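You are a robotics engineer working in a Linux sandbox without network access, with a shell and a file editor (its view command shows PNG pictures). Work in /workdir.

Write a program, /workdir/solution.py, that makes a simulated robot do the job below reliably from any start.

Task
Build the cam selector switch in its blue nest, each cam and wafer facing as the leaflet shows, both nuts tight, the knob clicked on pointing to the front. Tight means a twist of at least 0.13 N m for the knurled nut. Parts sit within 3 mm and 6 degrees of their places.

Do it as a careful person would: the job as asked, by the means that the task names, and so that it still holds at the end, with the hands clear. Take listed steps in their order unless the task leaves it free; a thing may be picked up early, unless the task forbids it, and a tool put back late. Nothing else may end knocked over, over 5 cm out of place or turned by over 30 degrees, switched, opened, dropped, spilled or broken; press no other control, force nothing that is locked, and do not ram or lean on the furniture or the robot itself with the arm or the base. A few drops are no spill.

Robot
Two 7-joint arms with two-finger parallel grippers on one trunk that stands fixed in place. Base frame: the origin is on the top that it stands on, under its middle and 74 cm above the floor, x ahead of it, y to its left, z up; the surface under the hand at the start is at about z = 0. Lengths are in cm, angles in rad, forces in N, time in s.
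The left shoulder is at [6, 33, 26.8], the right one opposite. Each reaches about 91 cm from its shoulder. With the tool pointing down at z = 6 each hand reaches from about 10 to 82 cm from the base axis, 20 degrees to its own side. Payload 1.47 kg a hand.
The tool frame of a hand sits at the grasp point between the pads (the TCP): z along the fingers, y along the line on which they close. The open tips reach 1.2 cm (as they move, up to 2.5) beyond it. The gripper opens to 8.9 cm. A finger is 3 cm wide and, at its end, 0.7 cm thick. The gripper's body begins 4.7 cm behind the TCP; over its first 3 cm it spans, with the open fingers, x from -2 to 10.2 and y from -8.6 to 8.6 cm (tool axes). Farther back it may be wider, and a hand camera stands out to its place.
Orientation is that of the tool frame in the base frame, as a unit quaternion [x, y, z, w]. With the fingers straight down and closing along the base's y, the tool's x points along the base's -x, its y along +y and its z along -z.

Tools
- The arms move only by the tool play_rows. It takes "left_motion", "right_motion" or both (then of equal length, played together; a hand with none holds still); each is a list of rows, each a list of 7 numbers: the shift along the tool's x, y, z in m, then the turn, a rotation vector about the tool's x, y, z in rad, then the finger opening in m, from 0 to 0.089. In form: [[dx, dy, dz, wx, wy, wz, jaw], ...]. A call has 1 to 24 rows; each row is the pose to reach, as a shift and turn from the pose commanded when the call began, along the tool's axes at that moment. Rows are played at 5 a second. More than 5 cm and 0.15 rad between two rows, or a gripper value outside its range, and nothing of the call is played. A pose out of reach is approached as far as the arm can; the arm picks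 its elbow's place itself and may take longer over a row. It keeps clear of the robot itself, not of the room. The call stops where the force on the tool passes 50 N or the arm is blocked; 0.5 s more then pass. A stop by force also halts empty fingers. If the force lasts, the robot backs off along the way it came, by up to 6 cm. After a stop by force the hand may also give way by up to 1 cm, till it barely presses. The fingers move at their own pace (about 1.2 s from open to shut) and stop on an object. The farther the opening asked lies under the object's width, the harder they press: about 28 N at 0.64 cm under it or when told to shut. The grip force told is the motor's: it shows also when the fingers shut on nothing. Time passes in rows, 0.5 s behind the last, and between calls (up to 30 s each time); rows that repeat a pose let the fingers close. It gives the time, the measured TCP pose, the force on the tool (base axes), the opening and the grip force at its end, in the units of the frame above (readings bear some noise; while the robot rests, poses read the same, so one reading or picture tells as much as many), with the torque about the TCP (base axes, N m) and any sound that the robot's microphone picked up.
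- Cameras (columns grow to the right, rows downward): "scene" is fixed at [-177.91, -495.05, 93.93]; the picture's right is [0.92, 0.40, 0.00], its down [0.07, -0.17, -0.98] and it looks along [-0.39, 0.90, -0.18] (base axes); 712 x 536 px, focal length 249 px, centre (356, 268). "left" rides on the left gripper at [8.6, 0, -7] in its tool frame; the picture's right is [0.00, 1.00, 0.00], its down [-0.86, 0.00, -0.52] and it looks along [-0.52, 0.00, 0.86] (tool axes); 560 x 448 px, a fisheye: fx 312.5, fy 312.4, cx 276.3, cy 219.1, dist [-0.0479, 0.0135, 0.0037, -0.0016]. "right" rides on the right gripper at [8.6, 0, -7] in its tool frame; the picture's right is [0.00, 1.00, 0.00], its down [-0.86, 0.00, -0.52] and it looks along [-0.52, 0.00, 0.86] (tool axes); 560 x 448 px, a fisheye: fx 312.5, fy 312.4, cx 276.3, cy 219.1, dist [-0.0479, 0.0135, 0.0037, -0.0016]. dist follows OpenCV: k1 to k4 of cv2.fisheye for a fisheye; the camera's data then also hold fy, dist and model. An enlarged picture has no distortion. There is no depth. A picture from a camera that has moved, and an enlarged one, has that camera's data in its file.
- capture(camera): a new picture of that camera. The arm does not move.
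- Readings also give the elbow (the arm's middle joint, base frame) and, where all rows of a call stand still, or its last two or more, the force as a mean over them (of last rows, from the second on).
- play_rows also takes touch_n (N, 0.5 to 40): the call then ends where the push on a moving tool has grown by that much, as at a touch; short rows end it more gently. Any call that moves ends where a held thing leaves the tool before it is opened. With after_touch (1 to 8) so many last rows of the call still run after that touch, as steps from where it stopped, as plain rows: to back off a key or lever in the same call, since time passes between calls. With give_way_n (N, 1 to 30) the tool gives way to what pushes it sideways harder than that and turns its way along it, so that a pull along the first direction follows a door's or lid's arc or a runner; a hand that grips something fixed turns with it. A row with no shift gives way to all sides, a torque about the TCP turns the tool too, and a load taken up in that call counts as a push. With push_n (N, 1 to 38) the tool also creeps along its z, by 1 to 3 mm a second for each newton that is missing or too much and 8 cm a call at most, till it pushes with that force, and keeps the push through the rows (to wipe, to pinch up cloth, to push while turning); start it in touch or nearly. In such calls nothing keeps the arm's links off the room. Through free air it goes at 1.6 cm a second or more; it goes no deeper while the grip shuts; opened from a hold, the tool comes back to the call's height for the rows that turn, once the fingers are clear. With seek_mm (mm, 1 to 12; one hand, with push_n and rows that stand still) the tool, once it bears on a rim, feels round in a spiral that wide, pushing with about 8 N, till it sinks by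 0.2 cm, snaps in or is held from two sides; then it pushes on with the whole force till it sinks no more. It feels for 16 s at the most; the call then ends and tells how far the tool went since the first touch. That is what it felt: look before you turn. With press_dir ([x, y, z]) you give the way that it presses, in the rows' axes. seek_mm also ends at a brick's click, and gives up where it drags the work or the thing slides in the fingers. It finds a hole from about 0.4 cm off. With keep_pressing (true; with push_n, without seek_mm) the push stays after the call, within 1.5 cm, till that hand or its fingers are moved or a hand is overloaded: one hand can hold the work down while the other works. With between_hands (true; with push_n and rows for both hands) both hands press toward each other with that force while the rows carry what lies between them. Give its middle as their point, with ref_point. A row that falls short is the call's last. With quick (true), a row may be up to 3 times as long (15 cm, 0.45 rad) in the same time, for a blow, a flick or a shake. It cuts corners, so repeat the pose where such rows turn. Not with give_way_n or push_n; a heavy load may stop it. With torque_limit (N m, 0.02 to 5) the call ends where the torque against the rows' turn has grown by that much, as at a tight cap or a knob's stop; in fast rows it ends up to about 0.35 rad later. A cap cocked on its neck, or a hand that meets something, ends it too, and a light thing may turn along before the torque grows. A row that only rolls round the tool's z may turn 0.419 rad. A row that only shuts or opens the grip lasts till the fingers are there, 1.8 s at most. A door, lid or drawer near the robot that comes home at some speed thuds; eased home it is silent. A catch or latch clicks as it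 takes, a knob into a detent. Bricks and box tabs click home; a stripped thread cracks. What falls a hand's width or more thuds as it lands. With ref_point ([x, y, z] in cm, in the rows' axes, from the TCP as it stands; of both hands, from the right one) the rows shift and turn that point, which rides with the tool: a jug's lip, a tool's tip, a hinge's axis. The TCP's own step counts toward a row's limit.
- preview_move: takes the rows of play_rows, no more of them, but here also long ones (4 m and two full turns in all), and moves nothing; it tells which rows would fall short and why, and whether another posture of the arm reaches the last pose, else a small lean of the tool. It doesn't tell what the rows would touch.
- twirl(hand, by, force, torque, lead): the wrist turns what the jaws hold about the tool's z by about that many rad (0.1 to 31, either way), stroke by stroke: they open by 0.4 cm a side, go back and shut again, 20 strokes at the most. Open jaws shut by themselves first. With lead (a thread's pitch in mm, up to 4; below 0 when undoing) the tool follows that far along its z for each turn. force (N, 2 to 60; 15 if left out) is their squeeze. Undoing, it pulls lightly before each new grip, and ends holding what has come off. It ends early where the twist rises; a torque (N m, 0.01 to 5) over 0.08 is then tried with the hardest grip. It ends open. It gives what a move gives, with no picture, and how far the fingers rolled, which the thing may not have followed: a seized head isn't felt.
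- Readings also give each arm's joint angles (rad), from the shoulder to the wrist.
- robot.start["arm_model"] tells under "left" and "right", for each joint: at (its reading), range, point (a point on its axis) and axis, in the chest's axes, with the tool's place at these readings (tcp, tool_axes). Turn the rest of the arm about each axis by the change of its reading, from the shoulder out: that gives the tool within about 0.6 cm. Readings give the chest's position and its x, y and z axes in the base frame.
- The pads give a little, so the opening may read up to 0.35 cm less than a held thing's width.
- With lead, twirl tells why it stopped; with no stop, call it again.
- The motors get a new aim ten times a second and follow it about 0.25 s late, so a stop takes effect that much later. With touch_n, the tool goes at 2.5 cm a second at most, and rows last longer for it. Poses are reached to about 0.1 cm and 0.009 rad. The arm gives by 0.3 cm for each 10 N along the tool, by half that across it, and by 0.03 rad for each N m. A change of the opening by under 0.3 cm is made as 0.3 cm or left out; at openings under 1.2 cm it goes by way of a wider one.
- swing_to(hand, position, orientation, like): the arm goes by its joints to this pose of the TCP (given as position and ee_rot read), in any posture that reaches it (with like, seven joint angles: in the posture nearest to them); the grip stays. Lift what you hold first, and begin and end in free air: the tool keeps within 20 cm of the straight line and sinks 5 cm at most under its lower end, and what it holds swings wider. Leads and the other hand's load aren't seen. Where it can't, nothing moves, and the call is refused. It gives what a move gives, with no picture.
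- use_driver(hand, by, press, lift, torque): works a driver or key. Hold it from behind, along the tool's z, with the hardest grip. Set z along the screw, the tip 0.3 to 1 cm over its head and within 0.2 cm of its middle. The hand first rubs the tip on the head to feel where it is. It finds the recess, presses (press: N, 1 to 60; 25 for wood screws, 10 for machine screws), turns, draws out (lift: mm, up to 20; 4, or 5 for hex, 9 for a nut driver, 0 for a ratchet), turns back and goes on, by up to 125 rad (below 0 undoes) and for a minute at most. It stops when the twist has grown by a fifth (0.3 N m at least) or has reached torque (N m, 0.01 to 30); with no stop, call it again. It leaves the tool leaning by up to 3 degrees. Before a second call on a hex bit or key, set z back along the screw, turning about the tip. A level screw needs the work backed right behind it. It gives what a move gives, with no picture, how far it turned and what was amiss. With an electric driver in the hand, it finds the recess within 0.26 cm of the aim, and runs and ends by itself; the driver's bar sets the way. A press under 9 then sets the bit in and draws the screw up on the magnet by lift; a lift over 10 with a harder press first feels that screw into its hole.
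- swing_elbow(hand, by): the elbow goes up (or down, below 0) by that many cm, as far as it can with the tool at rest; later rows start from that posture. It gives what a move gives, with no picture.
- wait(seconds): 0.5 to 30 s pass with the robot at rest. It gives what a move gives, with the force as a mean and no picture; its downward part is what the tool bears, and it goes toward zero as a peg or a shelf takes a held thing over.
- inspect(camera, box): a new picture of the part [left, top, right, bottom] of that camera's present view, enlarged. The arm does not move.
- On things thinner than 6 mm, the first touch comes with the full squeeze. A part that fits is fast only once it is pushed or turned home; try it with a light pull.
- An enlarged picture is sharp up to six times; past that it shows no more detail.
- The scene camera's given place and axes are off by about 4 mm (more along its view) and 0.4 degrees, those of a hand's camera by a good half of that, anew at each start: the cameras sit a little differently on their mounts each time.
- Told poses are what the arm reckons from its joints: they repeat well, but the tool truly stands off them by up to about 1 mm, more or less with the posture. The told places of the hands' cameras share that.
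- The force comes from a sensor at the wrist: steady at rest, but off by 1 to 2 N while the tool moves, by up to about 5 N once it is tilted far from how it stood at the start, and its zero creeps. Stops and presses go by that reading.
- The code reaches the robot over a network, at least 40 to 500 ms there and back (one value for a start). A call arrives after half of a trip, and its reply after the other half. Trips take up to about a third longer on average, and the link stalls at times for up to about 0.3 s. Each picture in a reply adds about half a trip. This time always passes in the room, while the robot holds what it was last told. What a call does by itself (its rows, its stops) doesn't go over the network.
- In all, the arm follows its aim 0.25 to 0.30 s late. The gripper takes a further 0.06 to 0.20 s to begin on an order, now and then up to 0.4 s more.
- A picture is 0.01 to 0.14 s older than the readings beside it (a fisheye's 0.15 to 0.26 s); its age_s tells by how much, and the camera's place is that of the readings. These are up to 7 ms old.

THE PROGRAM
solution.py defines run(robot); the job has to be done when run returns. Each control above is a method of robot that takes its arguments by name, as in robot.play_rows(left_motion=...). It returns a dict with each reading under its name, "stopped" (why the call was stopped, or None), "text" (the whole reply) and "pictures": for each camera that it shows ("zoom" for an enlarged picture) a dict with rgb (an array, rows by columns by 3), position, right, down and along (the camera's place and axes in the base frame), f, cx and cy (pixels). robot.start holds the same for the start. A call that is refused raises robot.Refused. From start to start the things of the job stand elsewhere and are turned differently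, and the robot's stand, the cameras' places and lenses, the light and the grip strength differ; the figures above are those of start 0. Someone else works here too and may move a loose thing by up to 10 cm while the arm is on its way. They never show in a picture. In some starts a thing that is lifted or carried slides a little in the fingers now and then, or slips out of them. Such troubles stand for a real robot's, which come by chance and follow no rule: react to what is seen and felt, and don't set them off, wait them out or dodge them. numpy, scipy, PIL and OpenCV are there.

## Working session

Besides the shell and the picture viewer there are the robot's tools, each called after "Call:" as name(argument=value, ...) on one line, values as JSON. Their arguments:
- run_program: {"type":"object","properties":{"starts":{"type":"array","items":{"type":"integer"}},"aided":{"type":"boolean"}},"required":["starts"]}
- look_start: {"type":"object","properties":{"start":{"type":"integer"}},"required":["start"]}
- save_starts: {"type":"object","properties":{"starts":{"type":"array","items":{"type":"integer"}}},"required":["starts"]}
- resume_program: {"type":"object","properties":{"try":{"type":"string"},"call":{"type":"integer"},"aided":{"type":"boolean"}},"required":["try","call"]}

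Start 0 reads:
clock: 0.0
left_position: [37.84, 10.13, 30.74]
left_ee_rot: [0.0, 1.0, 0.0, 0.0]
left_force: [0.0, 0.0, 0.0]
left_moment: [0.0, 0.0, 0.0]
left_finger_gap: 8.87
left_grasp_force: 0.1
left_joint angles: [0.775, -0.298, -0.131, 2.115, -0.04, 1.321, -2.482]
left_elbow: [3.91, 35.99, 56.28]
right_position: [34.07, -19.32, 35.12]
right_ee_rot: [0.0, 1.0, 0.0, 0.0]
right_force: [0.0, 0.0, 0.0]
right_moment: [0.0, 0.0, 0.0]
right_finger_gap: 8.87
right_grasp_force: 0.1
right_joint angles: [1.098, -0.641, -0.442, 2.189, -0.258, 1.546, -2.4]
right_elbow: [1.7, -46.2, 53.11]
chest position: [0.01, 0.01, 26.79]
chest axes: [[1.0, -0.0004, 0.0], [0.0004, 1.0, 0.0], [0.0, 0.0, 1.0]]
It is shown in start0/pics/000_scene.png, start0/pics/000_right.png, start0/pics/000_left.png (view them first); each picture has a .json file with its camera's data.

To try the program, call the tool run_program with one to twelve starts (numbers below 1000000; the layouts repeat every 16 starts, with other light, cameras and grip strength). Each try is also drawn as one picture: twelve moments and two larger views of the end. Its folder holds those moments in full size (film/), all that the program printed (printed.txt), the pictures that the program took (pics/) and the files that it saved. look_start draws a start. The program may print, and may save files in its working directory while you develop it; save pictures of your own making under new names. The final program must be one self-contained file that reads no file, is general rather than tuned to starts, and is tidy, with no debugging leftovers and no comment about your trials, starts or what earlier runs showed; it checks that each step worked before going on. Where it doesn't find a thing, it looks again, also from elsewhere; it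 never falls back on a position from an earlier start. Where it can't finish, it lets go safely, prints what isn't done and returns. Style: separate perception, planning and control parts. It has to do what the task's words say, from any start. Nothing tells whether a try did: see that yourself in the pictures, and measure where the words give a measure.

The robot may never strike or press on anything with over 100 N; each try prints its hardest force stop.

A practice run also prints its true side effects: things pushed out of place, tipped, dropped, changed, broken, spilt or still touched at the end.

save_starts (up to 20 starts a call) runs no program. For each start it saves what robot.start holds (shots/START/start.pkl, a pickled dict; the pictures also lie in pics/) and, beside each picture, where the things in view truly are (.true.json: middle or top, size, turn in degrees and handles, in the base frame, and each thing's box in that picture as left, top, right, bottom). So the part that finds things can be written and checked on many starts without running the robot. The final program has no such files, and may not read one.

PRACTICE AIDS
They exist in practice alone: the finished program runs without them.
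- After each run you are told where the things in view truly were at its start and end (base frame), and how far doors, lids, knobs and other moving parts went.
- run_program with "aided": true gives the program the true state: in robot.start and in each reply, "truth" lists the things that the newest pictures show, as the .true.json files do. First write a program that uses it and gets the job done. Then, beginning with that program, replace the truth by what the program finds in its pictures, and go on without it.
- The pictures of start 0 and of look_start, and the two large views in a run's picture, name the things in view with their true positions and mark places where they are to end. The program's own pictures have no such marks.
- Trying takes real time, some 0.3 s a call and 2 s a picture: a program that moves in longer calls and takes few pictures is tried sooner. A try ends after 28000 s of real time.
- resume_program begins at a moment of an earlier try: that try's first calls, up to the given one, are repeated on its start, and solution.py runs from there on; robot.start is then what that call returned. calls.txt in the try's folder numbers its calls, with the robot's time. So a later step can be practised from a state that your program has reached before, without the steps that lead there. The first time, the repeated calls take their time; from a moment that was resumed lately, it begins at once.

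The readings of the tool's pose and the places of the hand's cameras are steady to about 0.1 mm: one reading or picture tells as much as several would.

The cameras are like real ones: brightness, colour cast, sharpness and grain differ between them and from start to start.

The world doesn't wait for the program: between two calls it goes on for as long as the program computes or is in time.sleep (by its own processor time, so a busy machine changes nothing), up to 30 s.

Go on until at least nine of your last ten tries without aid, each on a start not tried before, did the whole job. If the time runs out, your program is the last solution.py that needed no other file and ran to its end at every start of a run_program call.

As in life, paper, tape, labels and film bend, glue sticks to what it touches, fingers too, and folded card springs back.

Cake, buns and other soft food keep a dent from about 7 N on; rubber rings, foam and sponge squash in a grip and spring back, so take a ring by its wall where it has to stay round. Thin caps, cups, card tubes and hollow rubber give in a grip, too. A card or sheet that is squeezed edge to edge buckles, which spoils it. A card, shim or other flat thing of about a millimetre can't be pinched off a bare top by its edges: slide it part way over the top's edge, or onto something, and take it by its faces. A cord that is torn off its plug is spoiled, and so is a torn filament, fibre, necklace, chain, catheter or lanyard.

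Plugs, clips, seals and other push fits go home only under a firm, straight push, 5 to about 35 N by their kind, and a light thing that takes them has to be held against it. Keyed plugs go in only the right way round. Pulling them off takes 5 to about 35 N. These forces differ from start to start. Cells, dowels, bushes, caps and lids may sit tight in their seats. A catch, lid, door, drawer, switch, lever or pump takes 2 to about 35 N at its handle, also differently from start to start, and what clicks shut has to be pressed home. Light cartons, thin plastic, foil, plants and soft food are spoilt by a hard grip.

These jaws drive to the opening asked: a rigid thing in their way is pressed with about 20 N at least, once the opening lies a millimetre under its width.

```bash
cd /workdir; ls -laR . | head -50; cat start0/pics/*.json; nproc; free -g; python3 -c "import cv2, scipy, numpy; print(cv2.__version__, scipy.__version__, numpy.__version__)"
```

```text
.:
total 16
drwxr-xr-x  4 agent agent 4096 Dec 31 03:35 .
drwxr-xr-x 22 root  root  4096 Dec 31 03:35 ..
drwxr-xr-x  2 agent agent 4096 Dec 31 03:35 pics
drwxr-xr-x  3 agent agent 4096 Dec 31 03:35 start0

./pics:
total 8
drwxr-xr-x 2 agent agent 4096 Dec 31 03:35 .
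drwxr-xr-x 4 agent agent 4096 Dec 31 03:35 ..

./start0:
total 12
drwxr-xr-x 3 agent agent 4096 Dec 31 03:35 .
drwxr-xr-x 4 agent agent 4096 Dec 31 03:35 ..
drwxr-xr-x 2 agent agent 4096 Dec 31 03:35 pics

./start0/pics:
total 1252
drwxr-xr-x 2 agent agent   4096 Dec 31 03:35 .
drwxr-xr-x 3 agent agent   4096 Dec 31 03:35 ..
-rw-r--r-- 1 agent agent    268 Jan  1  1970 000_left.json
-rw-r--r-- 1 agent agent 329481 Jan  1  1970 000_left.png
-rw-r--r-- 1 agent agent    268 Jan  1  1970 000_right.json
-rw-r--r-- 1 agent agent 341136 Jan  1  1970 000_right.png
-rw-r--r-- 1 agent agent    198 Jan  1  1970 000_scene.json
-rw-r--r-- 1 agent agent 584841 Jan  1  1970 000_scene.png
{"position": [29.32, 10.0, 37.73], "right": [0.0007, 1.0, 0.0012], "down": [0.8552, -0.0011, 0.5183], "along": [0.5183, 0.0007, -0.8552], "f": 312.5, "cx": 276.3, "cy": 219.1, "fy": 312.4, "dist": [-0.0479, 0.0135, 0.0037, -0.0016], "model": "fisheye", "age_s": 0.227}{"position": [25.49, -19.29, 42.23], "right": [0.001, 1.0, 0.001], "down": [0.8553, -0.0013, 0.5181], "along": [0.5181, 0.0003, -0.8553], "f": 312.5, "cx": 276.3, "cy": 219.1, "fy": 312.4, "dist": [-0.0479, 0.0135, 0.0037, -0.0016], "model": "fisheye", "age_s": 0.225}{"position": [-177.91, -495.05, 93.93], "right": [0.9163, 0.4005, 0.0], "down": [0.0725, -0.1659, -0.9835], "along": [-0.3939, 0.9012, -0.1811], "f": 249.3, "cx": 356.0, "cy": 268.0, "age_s": 0.047}2
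               total        used        free      shared  buff/cache   available
Mem:               3           0           3           0           0           3
Swap:              0           0           0
4.12.0 1.16.1 2.3.5
```

View /workdir/start0/pics/000_scene.png

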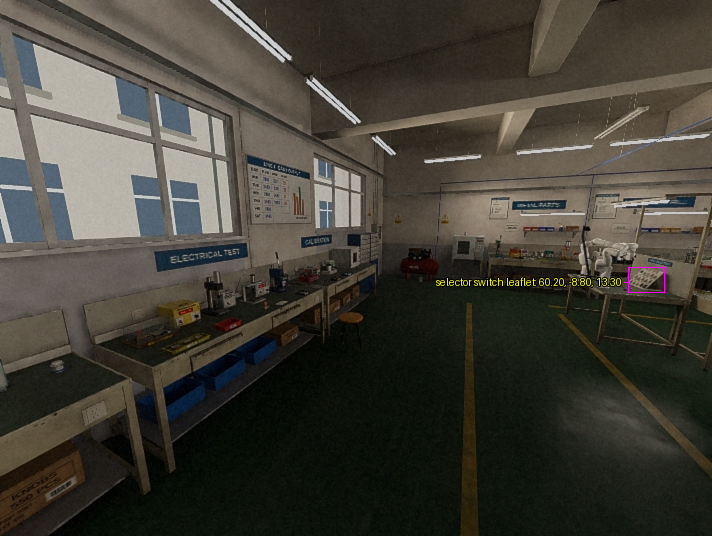

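View /workdir/start0/pics/000_right.png

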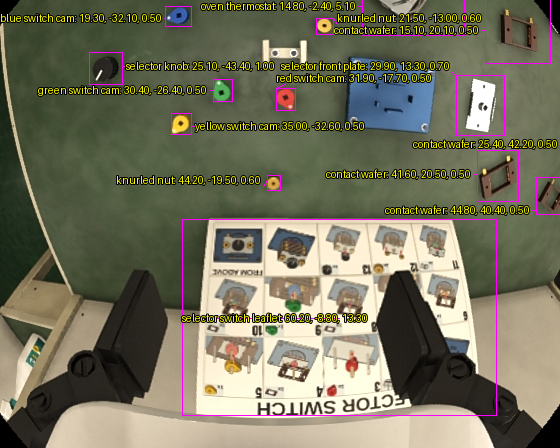

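View /workdir/start0/pics/000_left.png

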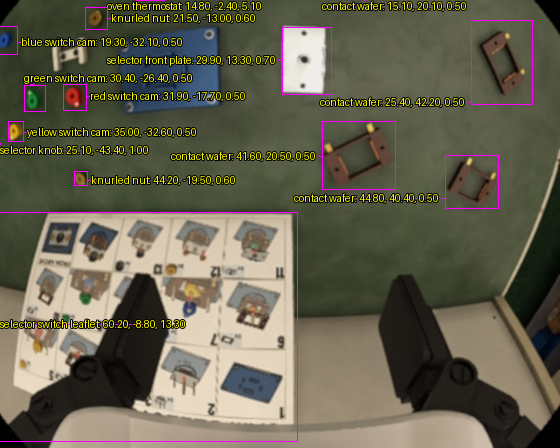

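Call:
save_starts(starts=[0,1,2,3,4,5,6,7,8,9,10,11,12,13,14,15])

```text
shots/0: start.pkl, pics/000_scene.true.json, pics/000_right.true.json, pics/000_left.true.json
shots/1: start.pkl, pics/000_scene.true.json, pics/000_right.true.json, pics/000_left.true.json
shots/2: start.pkl, pics/000_scene.true.json, pics/000_right.true.json, pics/000_left.true.json
shots/3: start.pkl, pics/000_scene.true.json, pics/000_right.true.json, pics/000_left.true.json
shots/4: start.pkl, pics/000_scene.true.json, pics/000_right.true.json, pics/000_left.true.json
shots/5: start.pkl, pics/000_scene.true.json, pics/000_right.true.json, pics/000_left.true.json
shots/6: start.pkl, pics/000_scene.true.json, pics/000_right.true.json, pics/000_left.true.json
shots/7: start.pkl, pics/000_scene.true.json, pics/000_right.true.json, pics/000_left.true.json
shots/8: start.pkl, pics/000_scene.true.json, pics/000_right.true.json, pics/000_left.true.json
shots/9: start.pkl, pics/000_scene.true.json, pics/000_right.true.json, pics/000_left.true.json
shots/10: start.pkl, pics/000_scene.true.json, pics/000_right.true.json, pics/000_left.true.json
shots/11: start.pkl, pics/000_scene.true.json, pics/000_right.true.json, pics/000_left.true.json
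shots/12: start.pkl, pics/000_scene.true.json, pics/000_right.true.json, pics/000_left.true.json
shots/13: start.pkl, pics/000_scene.true.json, pics/000_right.true.json, pics/000_left.true.json
shots/14: start.pkl, pics/000_scene.true.json, pics/000_right.true.json, pics/000_left.true.json
shots/15: start.pkl, pics/000_scene.true.json, pics/000_right.true.json, pics/000_left.true.json
```

```bash
cd /workdir; ls -R shots | head -30; cat shots/0/pics/*right*.true.json 2>/dev/null || find . -name '*.true.json' | head
```

```text
shots:
0
1
10
11
12
13
14
15
2
3
4
5
6
7
8
9

shots/0:
pics
start.pkl

shots/0/pics:
000_left.json
000_left.png
000_left.true.json
000_right.json
000_right.png
000_right.true.json
000_scene.json
{"time_s": 0.0, "things": [{"name": "oven thermostat", "centre": [14.8, -2.4, 5.1], "size": [8.2, 7.4, 10.2], "yaw": -31.0, "tilt": 0, "foot_top_z": [0.0, 10.2], "box": [362, -55, 464, 35]}, {"name": "red switch cam", "centre": [31.9, -17.7, 0.5], "size": [3.0, 2.3, 1.1], "yaw": 26.0, "tilt": 0, "foot_top_z": [0.0, 1.1], "box": [276, 88, 295, 110]}, {"name": "contact wafer", "centre": [15.1, 20.1, 0.5], "size": [8.2, 5.9, 1.1], "yaw": -85.0, "tilt": 0, "foot_top_z": [0.0, 1.1], "box": [485, -2, 550, 63]}, {"name": "yellow switch cam", "centre": [35.0, -32.6, 0.5], "size": [3.0, 2.3, 1.1], "yaw": -46.0, "tilt": 0, "foot_top_z": [0.0, 1.1], "box": [171, 113, 191, 134]}, {"name": "contact wafer", "centre": [41.6, 20.5, 0.5], "size": [8.2, 5.9, 1.1], "yaw": -60.0, "tilt": 0, "foot_top_z": [0.0, 1.1], "box": [477, 150, 518, 201]}, {"name": "blue switch cam", "centre": [19.3, -32.1, 0.5], "size": [3.0, 2.3, 1.1], "yaw": -85.0, "tilt": 0, "foot_top_z": [0.0, 1.1], "box": [165, 6, 191, 26]}, {"name": "contact wafer", "centre": [25.4, 42.2, 0.5], "size": [8.2, 5.9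, 1.1], "yaw": -139.0, "tilt": 0, "foot_top_z": [0.0, 1.1], "box": [563, 83, 593, 142]}, {"name": "green switch cam", "centre": [30.4, -26.4, 0.5], "size": [3.0, 2.3, 1.1], "yaw": -168.0, "tilt": 0, "foot_top_z": [0.0, 1.1], "box": [213, 79, 232, 101]}, {"name": "contact wafer", "centre": [44.8, 40.4, 0.5], "size": [8.2, 5.9, 1.1], "yaw": -109.0, "tilt": 0, "foot_top_z": [0.0, 1.1], "box": [536, 177, 566, 214]}, {"name": "selector front plate", "centre": [29.9, 13.3, 0.7], "size": [8.2, 4.9, 1.5], "yaw": 180.0, "tilt": 0, "foot_top_z": [0.0, 1.5], "box": [456, 75, 504, 135]}, {"name": "knurled nut", "centre": [21.5, -13.0, 0.6], "size": [2.0, 2.0, 1.1], "yaw": -128.0, "tilt": 0, "foot_top_z": [0.0, 1.1], "box": [316, 18, 333, 34]}, {"name": "knurled nut", "centre": [44.2, -19.5, 0.6], "size": [2.0, 2.0, 1.1], "yaw": -96.0, "tilt": 0, "foot_top_z": [0.0, 1.1], "box": [267, 175, 280, 190]}, {"name": "selector knob", "centre": [25.1, -43.4, 1.0], "size": [3.6, 3.6, 2.0], "yaw": 48.0, "tilt": 0, "foot_top_z": [0.0, 2.0], "box": [89, 52, 122, 84]}, {"name": "selector switch leaflet", "centre": [60.2, -8.8, 13.3], "size": [42.0, 19.3, 26.5], "yaw": -90.0, "tilt": 0, "foot_top_z": [0.0, 26.5], "box": [182, 219, 496, 415]}]}
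```

```bash
cd /workdir; cat > /tmp/a.py <<'E'
import json,pickle,glob
import numpy as np
for s in range(16):
    th={}
    for c in ['left','right','scene']:
        d=json.load(open(f'shots/{s}/pics/000_{c}.true.json'))
        for t in d['things']:
            th[(t['name'],tuple(t['centre']))]=t
    st=pickle.load(open(f'shots/{s}/start.pkl','rb'))
    print('---',s,st['left_position'],st['right_position'],st['left_ee_rot'],st['right_ee_rot'])
    for k in sorted(th): 
        t=th[k]; print('  ',t['name'],t['centre'],t['size'],t['yaw'],t['tilt'],{a:b for a,b in t.items() if a not in('name','centre','size','yaw','tilt','foot_top_z','box')} or '')
st=pickle.load(open(f'shots/0/start.pkl','rb'))
for k,v in st.items():
    if k!='pictures': print(k,v)
print({k:{a:(b.shape if a=='rgb' else b) for a,b in v.items()} for k,v in st['pictures'].items()})
E
python3 /tmp/a.py
```

```text
--- 0 [37.84, 10.13, 30.74] [34.07, -19.32, 35.12] [0.0, 1.0, 0.0, 0.0] [0.0, 1.0, 0.0, 0.0]
   blue switch cam [19.3, -32.1, 0.5] [3.0, 2.3, 1.1] -85.0 0 
   contact wafer [15.1, 20.1, 0.5] [8.2, 5.9, 1.1] -85.0 0 
   contact wafer [25.4, 42.2, 0.5] [8.2, 5.9, 1.1] -139.0 0 
   contact wafer [41.6, 20.5, 0.5] [8.2, 5.9, 1.1] -60.0 0 
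   contact wafer [44.8, 40.4, 0.5] [8.2, 5.9, 1.1] -109.0 0 
   green switch cam [30.4, -26.4, 0.5] [3.0, 2.3, 1.1] -168.0 0 
   knurled nut [21.5, -13.0, 0.6] [2.0, 2.0, 1.1] -128.0 0 
   knurled nut [44.2, -19.5, 0.6] [2.0, 2.0, 1.1] -96.0 0 
   oven thermostat [14.8, -2.4, 5.1] [8.2, 7.4, 10.2] -31.0 0 
   red switch cam [31.9, -17.7, 0.5] [3.0, 2.3, 1.1] 26.0 0 
   selector front plate [29.9, 13.3, 0.7] [8.2, 4.9, 1.5] 180.0 0 
   selector knob [25.1, -43.4, 1.0] [3.6, 3.6, 2.0] 48.0 0 
   selector switch leaflet [60.2, -8.8, 13.3] [42.0, 19.3, 26.5] -90.0 0 
   yellow switch cam [35.0, -32.6, 0.5] [3.0, 2.3, 1.1] -46.0 0 
--- 1 [38.8, -5.17, 31.85] [39.81, -50.21, 29.25] [0.0, 1.0, 0.0, 0.0] [0.0, 1.0, 0.0, 0.0]
   blue switch cam [13.2, -45.5, 0.5] [3.0, 2.3, 1.1] -79.0 0 
   contact wafer [22.1, 20.2, 0.5] [8.2, 5.9, 1.1] -113.0 0 
   contact wafer [24.0, 7.6, 0.5] [8.2, 5.9, 1.1] -95.0 0 
   contact wafer [34.2, 6.3, 0.5] [8.2, 5.9, 1.1] -101.0 0 
   contact wafer [37.3, 23.2, 0.5] [8.2, 5.9, 1.1] -82.0 0 
   green switch cam [27.5, -41.1, 0.5] [3.0, 2.3, 1.1] 52.0 0 
   knurled nut [26.4, -35.1, 0.6] [2.0, 2.0, 1.1] -128.0 0 
   knurled nut [34.4, -25.7, 0.6] [2.0, 2.0, 1.1] -108.0 0 
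   oven thermostat [13.9, -7.8, 5.1] [8.2, 7.4, 10.2] -141.0 0 
   red switch cam [20.7, -24.2, 0.5] [3.0, 2.3, 1.1] -13.0 0 
   selector front plate [42.4, -16.9, 0.7] [8.2, 4.9, 1.5] -68.0 0 
   selector knob [41.0, -53.7, 1.0] [3.6, 3.6, 2.0] -118.0 0 
   selector switch leaflet [59.8, -20.7, 13.3] [42.0, 19.3, 26.5] -94.0 0 
   yellow switch cam [33.4, -43.8, 0.5] [3.0, 2.3, 1.1] 171.0 0 
--- 2 [46.19, -2.83, 31.71] [18.62, -71.05, 27.57] [0.001, 1.0, 0.0, 0.0] [-0.001, 1.0, -0.001, -0.001]
   blue switch cam [16.9, -38.4, 0.5] [3.0, 2.3, 1.1] -56.0 0 
   contact wafer [13.4, 4.2, 0.5] [8.2, 5.9, 1.1] -171.0 0 
   contact wafer [18.8, 19.9, 0.5] [8.2, 5.9, 1.1] -107.0 0 
   contact wafer [32.7, 11.6, 0.5] [8.2, 5.9, 1.1] -115.0 0 
   contact wafer [51.3, 22.1, 0.5] [8.2, 5.9, 1.1] -49.0 0 
   green switch cam [19.8, -44.0, 0.5] [3.0, 2.3, 1.1] -82.0 0 
   knurled nut [35.9, -33.7, 0.6] [2.0, 2.0, 1.1] -64.0 0 
   knurled nut [42.7, -26.8, 0.6] [2.0, 2.0, 1.1] -58.0 0 
   oven thermostat [30.6, -2.1, 5.1] [8.2, 7.4, 10.2] 80.0 0 
   red switch cam [15.1, -32.4, 0.5] [3.0, 2.3, 1.1] -84.0 0 
   selector front plate [14.4, -17.0, 0.7] [8.2, 4.9, 1.5] -105.0 0 
   selector knob [18.3, -62.0, 1.0] [3.6, 3.6, 2.0] 64.0 0 
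   selector switch leaflet [60.1, -24.7, 13.3] [42.0, 19.3, 26.5] -92.0 0 
   yellow switch cam [37.8, -41.4, 0.5] [3.0, 2.3, 1.1] 5.0 0 
--- 3 [46.28, -1.58, 26.0] [35.49, -48.19, 35.18] [0.0, 1.0, 0.0, 0.0] [0.0, 1.0, 0.0, 0.0]
   blue switch cam [14.8, -35.6, 0.5] [3.0, 2.3, 1.1] 83.0 0 
   contact wafer [13.7, 18.3, 0.5] [8.2, 5.9, 1.1] 51.0 0 
   contact wafer [19.1, 6.0, 0.5] [8.2, 5.9, 1.1] 117.0 0 
   contact wafer [30.8, 10.0, 0.5] [8.2, 5.9, 1.1] -102.0 0 
   contact wafer [53.4, 22.7, 0.5] [8.2, 5.9, 1.1] -120.0 0 
   green switch cam [22.3, -39.0, 0.5] [3.0, 2.3, 1.1] 104.0 0 
   knurled nut [21.7, -24.2, 0.6] [2.0, 2.0, 1.1] -91.0 0 
   knurled nut [29.6, -32.0, 0.6] [2.0, 2.0, 1.1] -127.0 0 
   oven thermostat [18.5, -6.3, 5.1] [8.2, 7.4, 10.2] 55.0 0 
   red switch cam [14.4, -28.1, 0.5] [3.0, 2.3, 1.1] -38.0 0 
   selector front plate [36.4, -2.7, 1.3] [8.2, 4.9, 1.5] 83.0 9 
   selector knob [41.4, -49.9, 1.0] [3.6, 3.6, 2.0] 76.0 0 
   selector switch leaflet [59.2, -23.2, 13.3] [42.0, 19.3, 26.5] -84.0 0 
   yellow switch cam [40.5, -43.1, 0.5] [3.0, 2.3, 1.1] -36.0 0 
--- 4 [39.0, -3.23, 29.69] [40.68, -49.52, 29.02] [0.0, 1.0, 0.0, 0.0] [0.0, 1.0, 0.0, 0.0]
   blue switch cam [20.3, -48.8, 0.5] [3.0, 2.3, 1.1] 145.0 0 
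   contact wafer [19.0, 8.9, 0.5] [8.2, 5.9, 1.1] 58.0 0 
   contact wafer [21.9, 24.6, 0.5] [8.2, 5.9, 1.1] -114.0 0 
   contact wafer [36.9, 27.6, 0.5] [8.2, 5.9, 1.1] -62.0 0 
   contact wafer [41.7, 5.7, 0.5] [8.2, 5.9, 1.1] -79.0 0 
   green switch cam [19.8, -32.1, 0.5] [3.0, 2.3, 1.1] 102.0 0 
   knurled nut [30.5, -36.1, 0.6] [2.0, 2.0, 1.1] 133.0 0 
   knurled nut [36.3, -29.0, 0.6] [2.0, 2.0, 1.1] 74.0 0 
   oven thermostat [18.5, -7.3, 5.1] [8.2, 7.4, 10.2] 49.0 0 
   red switch cam [15.1, -34.3, 0.5] [3.0, 2.3, 1.1] 107.0 0 
   selector front plate [27.4, -26.1, 1.9] [8.2, 4.9, 1.5] 50.0 2 
   selector knob [23.8, -55.5, 1.0] [3.6, 3.6, 2.0] -108.0 0 
   selector switch leaflet [56.4, -30.6, 13.3] [42.0, 19.3, 26.5] -105.0 0 
   yellow switch cam [33.5, -54.6, 0.5] [3.0, 2.3, 1.1] -5.0 0 
--- 5 [39.01, 3.25, 27.77] [42.52, -34.44, 30.9] [0.0, 1.0, 0.0, 0.0] [0.0, 1.0, 0.0, -0.001]
   blue switch cam [11.7, -23.9, 0.5] [3.0, 2.3, 1.1] -137.0 0 
   contact wafer [19.7, 12.2, 0.5] [8.2, 5.9, 1.1] -113.0 0 
   contact wafer [25.8, 37.2, 0.5] [8.2, 5.9, 1.1] -101.0 0 
   contact wafer [34.4, 25.0, 0.5] [8.2, 5.9, 1.1] -101.0 0 
   contact wafer [45.6, 36.1, 0.5] [8.2, 5.9, 1.1] -122.0 0 
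   green switch cam [29.4, -22.6, 0.5] [3.0, 2.3, 1.1] 37.0 0 
   knurled nut [36.8, -13.3, 0.6] [2.0, 2.0, 1.1] 35.0 0 
   knurled nut [41.2, -10.8, 0.6] [2.0, 2.0, 1.1] -121.0 0 
   oven thermostat [46.8, 19.5, 5.1] [8.2, 7.4, 10.2] 132.0 0 
   red switch cam [15.9, -30.1, 0.5] [3.0, 2.3, 1.1] -68.0 0 
   selector front plate [38.8, -33.6, 0.7] [8.2, 4.9, 1.5] 73.0 0 
   selector knob [38.7, -42.3, 1.0] [3.6, 3.6, 2.0] 46.0 0 
   selector switch leaflet [56.8, -13.1, 13.3] [42.0, 19.3, 26.5] -88.0 0 
   yellow switch cam [24.8, -28.3, 0.5] [3.0, 2.3, 1.1] -39.0 0 
--- 6 [46.2, -2.55, 30.42] [37.9, -36.51, 30.06] [0.0, 1.0, 0.0, 0.0] [-0.001, 1.0, 0.0, 0.0]
   blue switch cam [19.5, -38.0, 0.5] [3.0, 2.3, 1.1] -74.0 0 
   contact wafer [12.0, 19.9, 0.5] [8.2, 5.9, 1.1] -82.0 0 
   contact wafer [23.8, 31.4, 0.5] [8.2, 5.9, 1.1] -83.0 0 
   contact wafer [26.2, 20.6, 0.5] [8.2, 5.9, 1.1] -94.0 0 
   contact wafer [38.2, 33.7, 0.5] [8.2, 5.9, 1.1] -62.0 0 
   green switch cam [21.0, -19.1, 0.5] [3.0, 2.3, 1.1] -7.0 0 
   knurled nut [33.2, -27.3, 0.6] [2.0, 2.0, 1.1] -66.0 0 
   knurled nut [37.4, -10.1, 0.6] [2.0, 2.0, 1.1] -76.0 0 
   oven thermostat [27.5, 6.0, 5.1] [8.2, 7.4, 10.2] -99.0 0 
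   red switch cam [8.8, -25.2, 0.5] [3.0, 2.3, 1.1] -56.0 0 
   selector front plate [11.3, -5.8, 0.7] [8.2, 4.9, 1.5] 99.0 0 
   selector knob [16.2, -47.4, 1.0] [3.6, 3.6, 2.0] -109.0 0 
   selector switch leaflet [52.7, -5.2, 13.3] [42.0, 19.3, 26.5] -85.0 0 
   yellow switch cam [29.0, -41.5, 0.5] [3.0, 2.3, 1.1] -95.0 0 
--- 7 [46.06, -4.39, 33.97] [6.82, -73.01, 35.18] [0.001, 1.0, 0.0, 0.0] [0.0, 1.0, 0.001, 0.0]
   blue switch cam [20.1, -50.6, 0.5] [3.0, 2.3, 1.1] -66.0 0 
   contact wafer [15.7, 3.9, 0.5] [8.2, 5.9, 1.1] -93.0 0 
   contact wafer [27.6, 13.6, 0.5] [8.2, 5.9, 1.1] -124.0 0 
   contact wafer [40.1, 6.7, 0.5] [8.2, 5.9, 1.1] 1.0 0 
   contact wafer [43.4, 18.9, 0.5] [8.2, 5.9, 1.1] -122.0 0 
   green switch cam [42.7, -41.2, 0.5] [3.0, 2.3, 1.1] 44.0 0 
   knurled nut [30.5, -35.0, 0.6] [2.0, 2.0, 1.1] -98.0 0 
   knurled nut [34.9, -33.1, 0.6] [2.0, 2.0, 1.1] -69.0 0 
   oven thermostat [27.3, -1.2, 5.1] [8.2, 7.4, 10.2] -120.0 0 
   red switch cam [19.0, -43.6, 0.5] [3.0, 2.3, 1.1] -69.0 0 
   selector front plate [18.6, -59.2, 0.7] [8.2, 4.9, 1.5] 52.0 0 
   selector knob [35.3, -64.6, 1.0] [3.6, 3.6, 2.0] 151.0 0 
   selector switch leaflet [58.1, -20.7, 13.3] [42.0, 19.3, 26.5] -86.0 0 
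   yellow switch cam [36.4, -53.3, 0.5] [3.0, 2.3, 1.1] -49.0 0 
--- 8 [46.14, -3.49, 22.23] [18.6, -71.0, 32.97] [0.0, 1.0, 0.0, 0.0] [0.0, 1.0, 0.0, 0.0]
   blue switch cam [22.2, -49.8, 0.5] [3.0, 2.3, 1.1] -123.0 0 
   contact wafer [13.8, 4.6, 0.5] [8.2, 5.9, 1.1] -73.0 0 
   contact wafer [15.9, 15.2, 0.5] [8.2, 5.9, 1.1] 163.0 0 
   contact wafer [28.5, 6.1, 0.5] [8.2, 5.9, 1.1] -130.0 0 
   contact wafer [34.9, 19.9, 0.5] [8.2, 5.9, 1.1] -119.0 0 
   green switch cam [35.0, -46.0, 0.5] [3.0, 2.3, 1.1] 97.0 0 
   knurled nut [25.2, -29.0, 0.6] [2.0, 2.0, 1.1] -153.0 0 
   knurled nut [33.3, -35.7, 0.6] [2.0, 2.0, 1.1] -118.0 0 
   oven thermostat [10.0, -17.9, 5.1] [8.2, 7.4, 10.2] 17.0 0 
   red switch cam [16.8, -39.0, 0.5] [3.0, 2.3, 1.1] -55.0 0 
   selector front plate [38.1, -54.3, 0.7] [8.2, 4.9, 1.5] -42.0 0 
   selector knob [25.4, -56.4, 1.0] [3.6, 3.6, 2.0] -107.0 0 
   selector switch leaflet [51.8, -12.8, 13.3] [42.0, 19.3, 26.5] -104.0 0 
   yellow switch cam [32.9, -40.9, 0.5] [3.0, 2.3, 1.1] -22.0 0 
--- 9 [38.95, -4.01, 30.39] [42.93, -46.5, 25.15] [0.0, 1.0, 0.0, 0.0] [0.0, 1.0, 0.0, 0.001]
   blue switch cam [21.4, -22.4, 0.5] [3.0, 2.3, 1.1] -140.0 0 
   contact wafer [18.1, 23.8, 0.5] [8.2, 5.9, 1.1] -100.0 0 
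   contact wafer [21.5, 39.3, 0.5] [8.2, 5.9, 1.1] -68.0 0 
   contact wafer [33.7, 41.3, 0.5] [8.2, 5.9, 1.1] -78.0 0 
   contact wafer [44.2, 26.5, 0.5] [8.2, 5.9, 1.1] -45.0 0 
   green switch cam [32.7, -28.8, 0.5] [3.0, 2.3, 1.1] 59.0 0 
   knurled nut [34.6, -12.4, 0.6] [2.0, 2.0, 1.1] -96.0 0 
   oven thermostat [11.4, -8.5, 5.1] [8.2, 7.4, 10.2] 171.0 0 
   red switch cam [12.9, -19.9, 0.5] [3.0, 2.3, 1.1] -64.0 0 
   selector front plate [30.3, -23.4, 1.7] [8.2, 4.9, 1.5] -56.0 13 
   selector knob [32.9, -45.2, 1.0] [3.6, 3.6, 2.0] -142.0 0 
   selector switch leaflet [48.4, -8.2, 13.3] [42.0, 19.3, 26.5] -86.0 0 
   yellow switch cam [26.9, -39.2, 0.5] [3.0, 2.3, 1.1] -42.0 0 
--- 10 [42.8, 47.7, 25.8] [38.95, 4.1, 27.86] [-0.002, 1.0, 0.0, 0.0] [0.002, 1.0, 0.001, 0.001]
   blue switch cam [25.2, -8.7, 0.5] [3.0, 2.3, 1.1] -139.0 0 
   contact wafer [18.0, 55.3, 0.5] [8.2, 5.9, 1.1] -100.0 0 
   contact wafer [20.9, 38.6, 0.5] [8.2, 5.9, 1.1] -102.0 0 
   contact wafer [34.5, 38.7, 0.5] [8.2, 5.9, 1.1] 156.0 0 
   contact wafer [40.6, 60.2, 0.5] [8.2, 5.9, 1.1] 94.0 0 
   green switch cam [43.2, -9.4, 0.5] [3.0, 2.3, 1.1] 79.0 0 
   knurled nut [35.8, 5.6, 0.6] [2.0, 2.0, 1.1] -118.0 0 
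   knurled nut [40.6, 9.3, 0.6] [2.0, 2.0, 1.1] -54.0 0 
   oven thermostat [8.7, 15.8, 5.1] [8.2, 7.4, 10.2] 163.0 0 
   red switch cam [11.1, -2.3, 0.5] [3.0, 2.3, 1.1] -75.0 0 
   selector front plate [41.8, 24.4, 0.7] [8.2, 4.9, 1.5] -158.0 0 
   selector knob [29.1, -25.2, 1.0] [3.6, 3.6, 2.0] -30.0 0 
   selector switch leaflet [60.7, 19.3, 13.3] [42.0, 19.3, 26.5] -90.0 0 
   yellow switch cam [17.9, -16.7, 0.5] [3.0, 2.3, 1.1] -117.0 0 
--- 11 [45.88, -6.0, 22.2] [18.66, -71.02, 25.64] [0.0, 1.0, 0.0, 0.0] [0.0, 1.0, 0.0, 0.0]
   blue switch cam [32.0, -50.6, 0.5] [3.0, 2.3, 1.1] 60.0 0 
   contact wafer [21.1, 18.8, 0.5] [8.2, 5.9, 1.1] -72.0 0 
   contact wafer [21.3, 32.1, 0.5] [8.2, 5.9, 1.1] -21.0 0 
   contact wafer [33.8, 23.3, 0.5] [8.2, 5.9, 1.1] -93.0 0 
   contact wafer [38.6, 9.6, 0.5] [8.2, 5.9, 1.1] -93.0 0 
   green switch cam [27.1, -39.8, 0.5] [3.0, 2.3, 1.1] 92.0 0 
   knurled nut [34.8, -25.2, 0.6] [2.0, 2.0, 1.1] 81.0 0 
   knurled nut [39.6, -22.4, 0.6] [2.0, 2.0, 1.1] -123.0 0 
   oven thermostat [21.1, 3.9, 5.1] [8.2, 7.4, 10.2] 52.0 0 
   red switch cam [19.9, -35.6, 0.5] [3.0, 2.3, 1.1] -77.0 0 
   selector front plate [14.5, -17.2, 0.7] [8.2, 4.9, 1.5] -85.0 0 
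   selector knob [27.8, -57.3, 1.0] [3.6, 3.6, 2.0] 79.0 0 
   selector switch leaflet [57.3, -0.9, 13.3] [42.0, 19.3, 26.5] -99.0 0 
   yellow switch cam [37.3, -47.8, 0.5] [3.0, 2.3, 1.1] -5.0 0 
--- 12 [38.85, -4.69, 33.77] [40.4, -49.45, 34.27] [0.001, 1.0, 0.0, 0.0] [0.0, 1.0, 0.002, -0.001]
   blue switch cam [18.4, -38.6, 0.5] [3.0, 2.3, 1.1] -94.0 0 
   contact wafer [21.3, 22.2, 0.5] [8.2, 5.9, 1.1] -99.0 0 
   contact wafer [22.1, 40.1, 0.5] [8.2, 5.9, 1.1] 7.0 0 
   contact wafer [33.4, 35.0, 0.5] [8.2, 5.9, 1.1] -112.0 0 
   contact wafer [36.3, 16.1, 0.5] [8.2, 5.9, 1.1] 40.0 0 
   green switch cam [29.3, -32.6, 0.5] [3.0, 2.3, 1.1] -7.0 0 
   knurled nut [37.9, -17.0, 0.6] [2.0, 2.0, 1.1] -75.0 0 
   knurled nut [39.5, -9.4, 0.6] [2.0, 2.0, 1.1] -20.0 0 
   oven thermostat [18.0, -1.3, 5.1] [8.2, 7.4, 10.2] 17.0 0 
   red switch cam [29.0, -21.6, 0.5] [3.0, 2.3, 1.1] -104.0 0 
   selector front plate [15.1, -19.1, 0.7] [8.2, 4.9, 1.5] 144.0 0 
   selector knob [33.4, -46.4, 1.0] [3.6, 3.6, 2.0] -115.0 0 
   selector switch leaflet [58.2, -10.0, 13.3] [42.0, 19.3, 26.5] -96.0 0 
   yellow switch cam [29.3, -39.9, 0.5] [3.0, 2.3, 1.1] 19.0 0 
--- 13 [45.12, 10.26, 25.43] [42.11, -30.89, 24.67] [0.001, 1.0, 0.0, 0.0] [0.0, 1.0, 0.0, 0.0]
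   blue switch cam [16.6, -36.1, 0.5] [3.0, 2.3, 1.1] -95.0 0 
   contact wafer [24.3, 41.8, 0.5] [8.2, 5.9, 1.1] 64.0 0 
   contact wafer [34.5, 26.0, 0.5] [8.2, 5.9, 1.1] -129.0 0 
   contact wafer [39.7, 38.3, 0.5] [8.2, 5.9, 1.1] 118.0 0 
   green switch cam [31.3, -22.3, 0.5] [3.0, 2.3, 1.1] 54.0 0 
   knurled nut [37.6, -13.7, 0.6] [2.0, 2.0, 1.1] 58.0 0 
   knurled nut [42.7, -14.7, 0.6] [2.0, 2.0, 1.1] -77.0 0 
   oven thermostat [31.4, 13.9, 5.1] [8.2, 7.4, 10.2] 33.0 0 
   red switch cam [19.1, -28.0, 0.5] [3.0, 2.3, 1.1] -40.0 0 
   selector front plate [18.6, -7.3, 0.7] [8.2, 4.9, 1.5] 14.0 0 
   selector knob [28.5, -44.4, 1.0] [3.6, 3.6, 2.0] 122.0 0 
   selector switch leaflet [59.7, 2.0, 13.3] [42.0, 19.3, 26.5] -86.0 0 
   yellow switch cam [37.8, -24.8, 0.5] [3.0, 2.3, 1.1] -6.0 0 
--- 14 [45.89, -5.91, 24.45] [7.93, -73.02, 35.2] [0.0, 1.0, 0.0, 0.0] [0.0, 1.0, 0.0, 0.0]
   blue switch cam [18.3, -41.6, 0.5] [3.0, 2.3, 1.1] -92.0 0 
   contact wafer [17.6, 19.8, 0.5] [8.2, 5.9, 1.1] -106.0 0 
   contact wafer [22.5, 35.9, 0.5] [8.2, 5.9, 1.1] -83.0 0 
   contact wafer [33.7, 15.3, 0.5] [8.2, 5.9, 1.1] -87.0 0 
   contact wafer [34.5, 34.3, 0.5] [8.2, 5.9, 1.1] -59.0 0 
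   green switch cam [20.3, -35.9, 0.5] [3.0, 2.3, 1.1] 49.0 0 
   knurled nut [24.2, -18.2, 0.6] [2.0, 2.0, 1.1] -62.0 0 
   knurled nut [38.4, -18.1, 0.6] [2.0, 2.0, 1.1] -59.0 0 
   oven thermostat [16.5, 5.5, 5.1] [8.2, 7.4, 10.2] -144.0 0 
   red switch cam [16.5, -30.0, 0.5] [3.0, 2.3, 1.1] -35.0 0 
   selector front plate [36.0, -29.0, 0.7] [8.2, 4.9, 1.5] -3.0 0 
   selector knob [26.9, -45.6, 1.0] [3.6, 3.6, 2.0] 81.0 0 
   selector switch leaflet [53.2, -7.8, 13.3] [42.0, 19.3, 26.5] -85.0 0 
   yellow switch cam [29.6, -39.4, 0.5] [3.0, 2.3, 1.1] 73.0 0 
--- 15 [38.98, 3.74, 31.75] [47.95, -37.28, 24.46] [0.001, 1.0, 0.0, 0.0] [-0.001, 1.0, -0.001, 0.0]
   blue switch cam [26.7, -35.0, 0.5] [3.0, 2.3, 1.1] -99.0 0 
   contact wafer [17.1, 14.7, 0.5] [8.2, 5.9, 1.1] -106.0 0 
   contact wafer [19.5, 27.0, 0.5] [8.2, 5.9, 1.1] -85.0 0 
   contact wafer [31.9, 26.2, 0.5] [8.2, 5.9, 1.1] -96.0 0 
   contact wafer [52.0, 28.0, 0.5] [8.2, 5.9, 1.1] -90.0 0 
   green switch cam [31.1, -22.0, 0.5] [3.0, 2.3, 1.1] 79.0 0 
   knurled nut [36.7, -21.8, 0.6] [2.0, 2.0, 1.1] -99.0 0 
   knurled nut [44.4, -5.7, 0.6] [2.0, 2.0, 1.1] 173.0 0 
   oven thermostat [28.0, 10.7, 5.1] [8.2, 7.4, 10.2] -66.0 0 
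   red switch cam [17.3, -18.1, 0.5] [3.0, 2.3, 1.1] 57.0 0 
   selector front plate [17.0, -11.1, 0.7] [8.2, 4.9, 1.5] 177.0 0 
   selector knob [23.5, -48.4, 1.0] [3.6, 3.6, 2.0] 96.0 0 
   selector switch leaflet [59.0, -0.9, 13.3] [42.0, 19.3, 26.5] -92.0 0 
   yellow switch cam [42.1, -21.5, 0.5] [3.0, 2.3, 1.1] -86.0 0 
stopped None
text clock: 0.0
left_position: [37.84, 10.13, 30.74]
left_ee_rot: [0.0, 1.0, 0.0, 0.0]
left_force: [0.0, 0.0, 0.0]
left_moment: [0.0, 0.0, 0.0]
left_finger_gap: 8.87
left_grasp_force: 0.1
left_joint angles: [0.775, -0.298, -0.131, 2.115, -0.04, 1.321, -2.482]
left_elbow: [3.91, 35.99, 56.28]
right_position: [34.07, -19.32, 35.12]
right_ee_rot: [0.0, 1.0, 0.0, 0.0]
right_force: [0.0, 0.0, 0.0]
right_moment: [0.0, 0.0, 0.0]
right_finger_gap: 8.87
right_grasp_force: 0.1
right_joint angles: [1.098, -0.641, -0.442, 2.189, -0.258, 1.546, -2.4]
right_elbow: [1.7, -46.2, 53.11]
chest position: [0.01, 0.01, 26.79]
chest axes: [[1.0, -0.0004, 0.0], [0.0004, 1.0, 0.0], [0.0, 0.0, 1.0]]
clock 0.0
left_position [37.84, 10.13, 30.74]
left_ee_rot [0.0, 1.0, 0.0, 0.0]
left_force [0.0, 0.0, 0.0]
left_moment [0.0, 0.0, 0.0]
left_finger_gap 8.87
left_grasp_force 0.1
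left_joint angles [0.775, -0.298, -0.131, 2.115, -0.04, 1.321, -2.482]
left_elbow [3.91, 35.99, 56.28]
right_position [34.07, -19.32, 35.12]
right_ee_rot [0.0, 1.0, 0.0, 0.0]
right_force [0.0, 0.0, 0.0]
right_moment [0.0, 0.0, 0.0]
right_finger_gap 8.87
right_grasp_force 0.1
right_joint angles [1.098, -0.641, -0.442, 2.189, -0.258, 1.546, -2.4]
right_elbow [1.7, -46.2, 53.11]
chest position [0.01, 0.01, 26.79]
chest axes [[1.0, -0.0004, 0.0], [0.0004, 1.0, 0.0], [0.0, 0.0, 1.0]]
arm_model {'left': {'at': [0.7751, -0.29863, -0.13177, 2.11586, -0.04014, 1.32209, -2.48273], 'range': [[-3.05433, 3.05433], [-2.02458, 2.05949], [-3.05433, 3.05433], [-0.05236, 3.15905], [-3.05433, 3.05433], [-1.65806, 3.10669], [-3.05433, 3.05433]], 'point': [[6.0, 33.0, 0.0], [6.0, 33.0, 0.0], [-0.16, 39.03, 28.01], [3.88, 36.04, 29.54], [31.82, 14.79, 28.61], [31.82, 14.79, 28.61], [37.83, 10.14, 18.91]], 'axis': [[0.0, 0.0, -1.0], [0.6998, 0.7143, 0.0], [0.2101, -0.2058, -0.9558], [0.604, 0.796, -0.0386], [-0.7663, 0.5934, 0.2463], [0.6123, 0.7906, 0.0002], [-0.0001, -0.0002, 1.0]], 'slides': [False, False, False, False, False, False, False], 'tcp': [37.83, 10.15, 3.93], 'tool_axes': [[-1.0, 0.0001, -0.0001], [0.0001, 1.0, 0.0002], [0.0001, 0.0002, -1.0]]}, 'right': {'at': [1.09711, -0.64071, -0.44139, 2.18864, -0.25866, 1.54706, -2.39983], 'range': [[-3.05433, 3.05433], [-2.02458, 2.05949], [-3.05433, 3.05433], [-0.05236, 3.15905], [-3.05433, 3.05433], [-1.65806, 3.10669], [-3.05433, 3.05433]], 'point': [[6.0, -33.0, 0.0], [6.0, -33.0, 0.0], [-1.99, -48.59, 23.49], [1.74, -46.22, 26.33], [28.47, -24.44, 33.01], [28.47, -24.44, 33.01], [34.07, -19.31, 23.31]], 'axis': [[0.0, 0.0, 1.0], [-0.8899, 0.4562, 0.0], [-0.2727, -0.532, 0.8016], [-0.6483, 0.7172, 0.2554], [0.7374, 0.675, -0.0237], [-0.6752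, 0.7376, -0.0003], [0.0002, -0.0002, -1.0]], 'slides': [False, False, False, False, False, False, False], 'tcp': [34.08, -19.32, 8.33], 'tool_axes': [[-1.0, 0.0004, -0.0002], [0.0004, 1.0, -0.0002], [0.0002, -0.0002, -1.0]]}}
{'scene': {'position': array([-177.91, -495.05,   93.93]), 'right': array([0.9163, 0.4005, 0.    ]), 'down': array([ 0.0725, -0.1659, -0.9835]), 'along': array([-0.3939,  0.9012, -0.1811]), 'f': 249.3, 'cx': 356.0, 'cy': 268.0, 'age_s': 0.047, 'rgb': (536, 712, 3)}, 'right': {'position': array([ 25.49, -19.29,  42.23]), 'right': array([0.001, 1.   , 0.001]), 'down': array([ 0.8553, -0.0013,  0.5181]), 'along': array([ 5.181e-01,  3.000e-04, -8.553e-01]), 'f': 312.5, 'cx': 276.3, 'cy': 219.1, 'fy': 312.4, 'dist': array([-0.0479,  0.0135,  0.0037, -0.0016]), 'model': 'fisheye', 'age_s': 0.225, 'rgb': (448, 560, 3)}, 'left': {'position': array([29.32, 10.  , 37.73]), 'right': array([7.0e-04, 1.0e+00, 1.2e-03]), 'down': array([ 0.8552, -0.0011,  0.5183]), 'along': array([ 5.183e-01,  7.000e-04, -8.552e-01]), 'f': 312.5, 'cx': 276.3, 'cy': 219.1, 'fy': 312.4, 'dist': array([-0.0479,  0.0135,  0.0037, -0.0016]), 'model': 'fisheye', 'age_s': 0.227, 'rgb': (448, 560, 3)}}
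```

```bash
cd /workdir; cat > /tmp/b.py <<'E'
from PIL import Image
for g in range(2):
    W=Image.new('RGB',(560*4,448*4))
    for i in range(8):
        s=g*8+i
        for j,c in enumerate(['right','left']):
            W.paste(Image.open(f'shots/{s}/pics/000_{c}.png'),((i%2*2+j)*560,(i//2)*448))
    W.save(f'/tmp/ov{g}.png')
E
python3 /tmp/b.py
```

```text
(no output)
```

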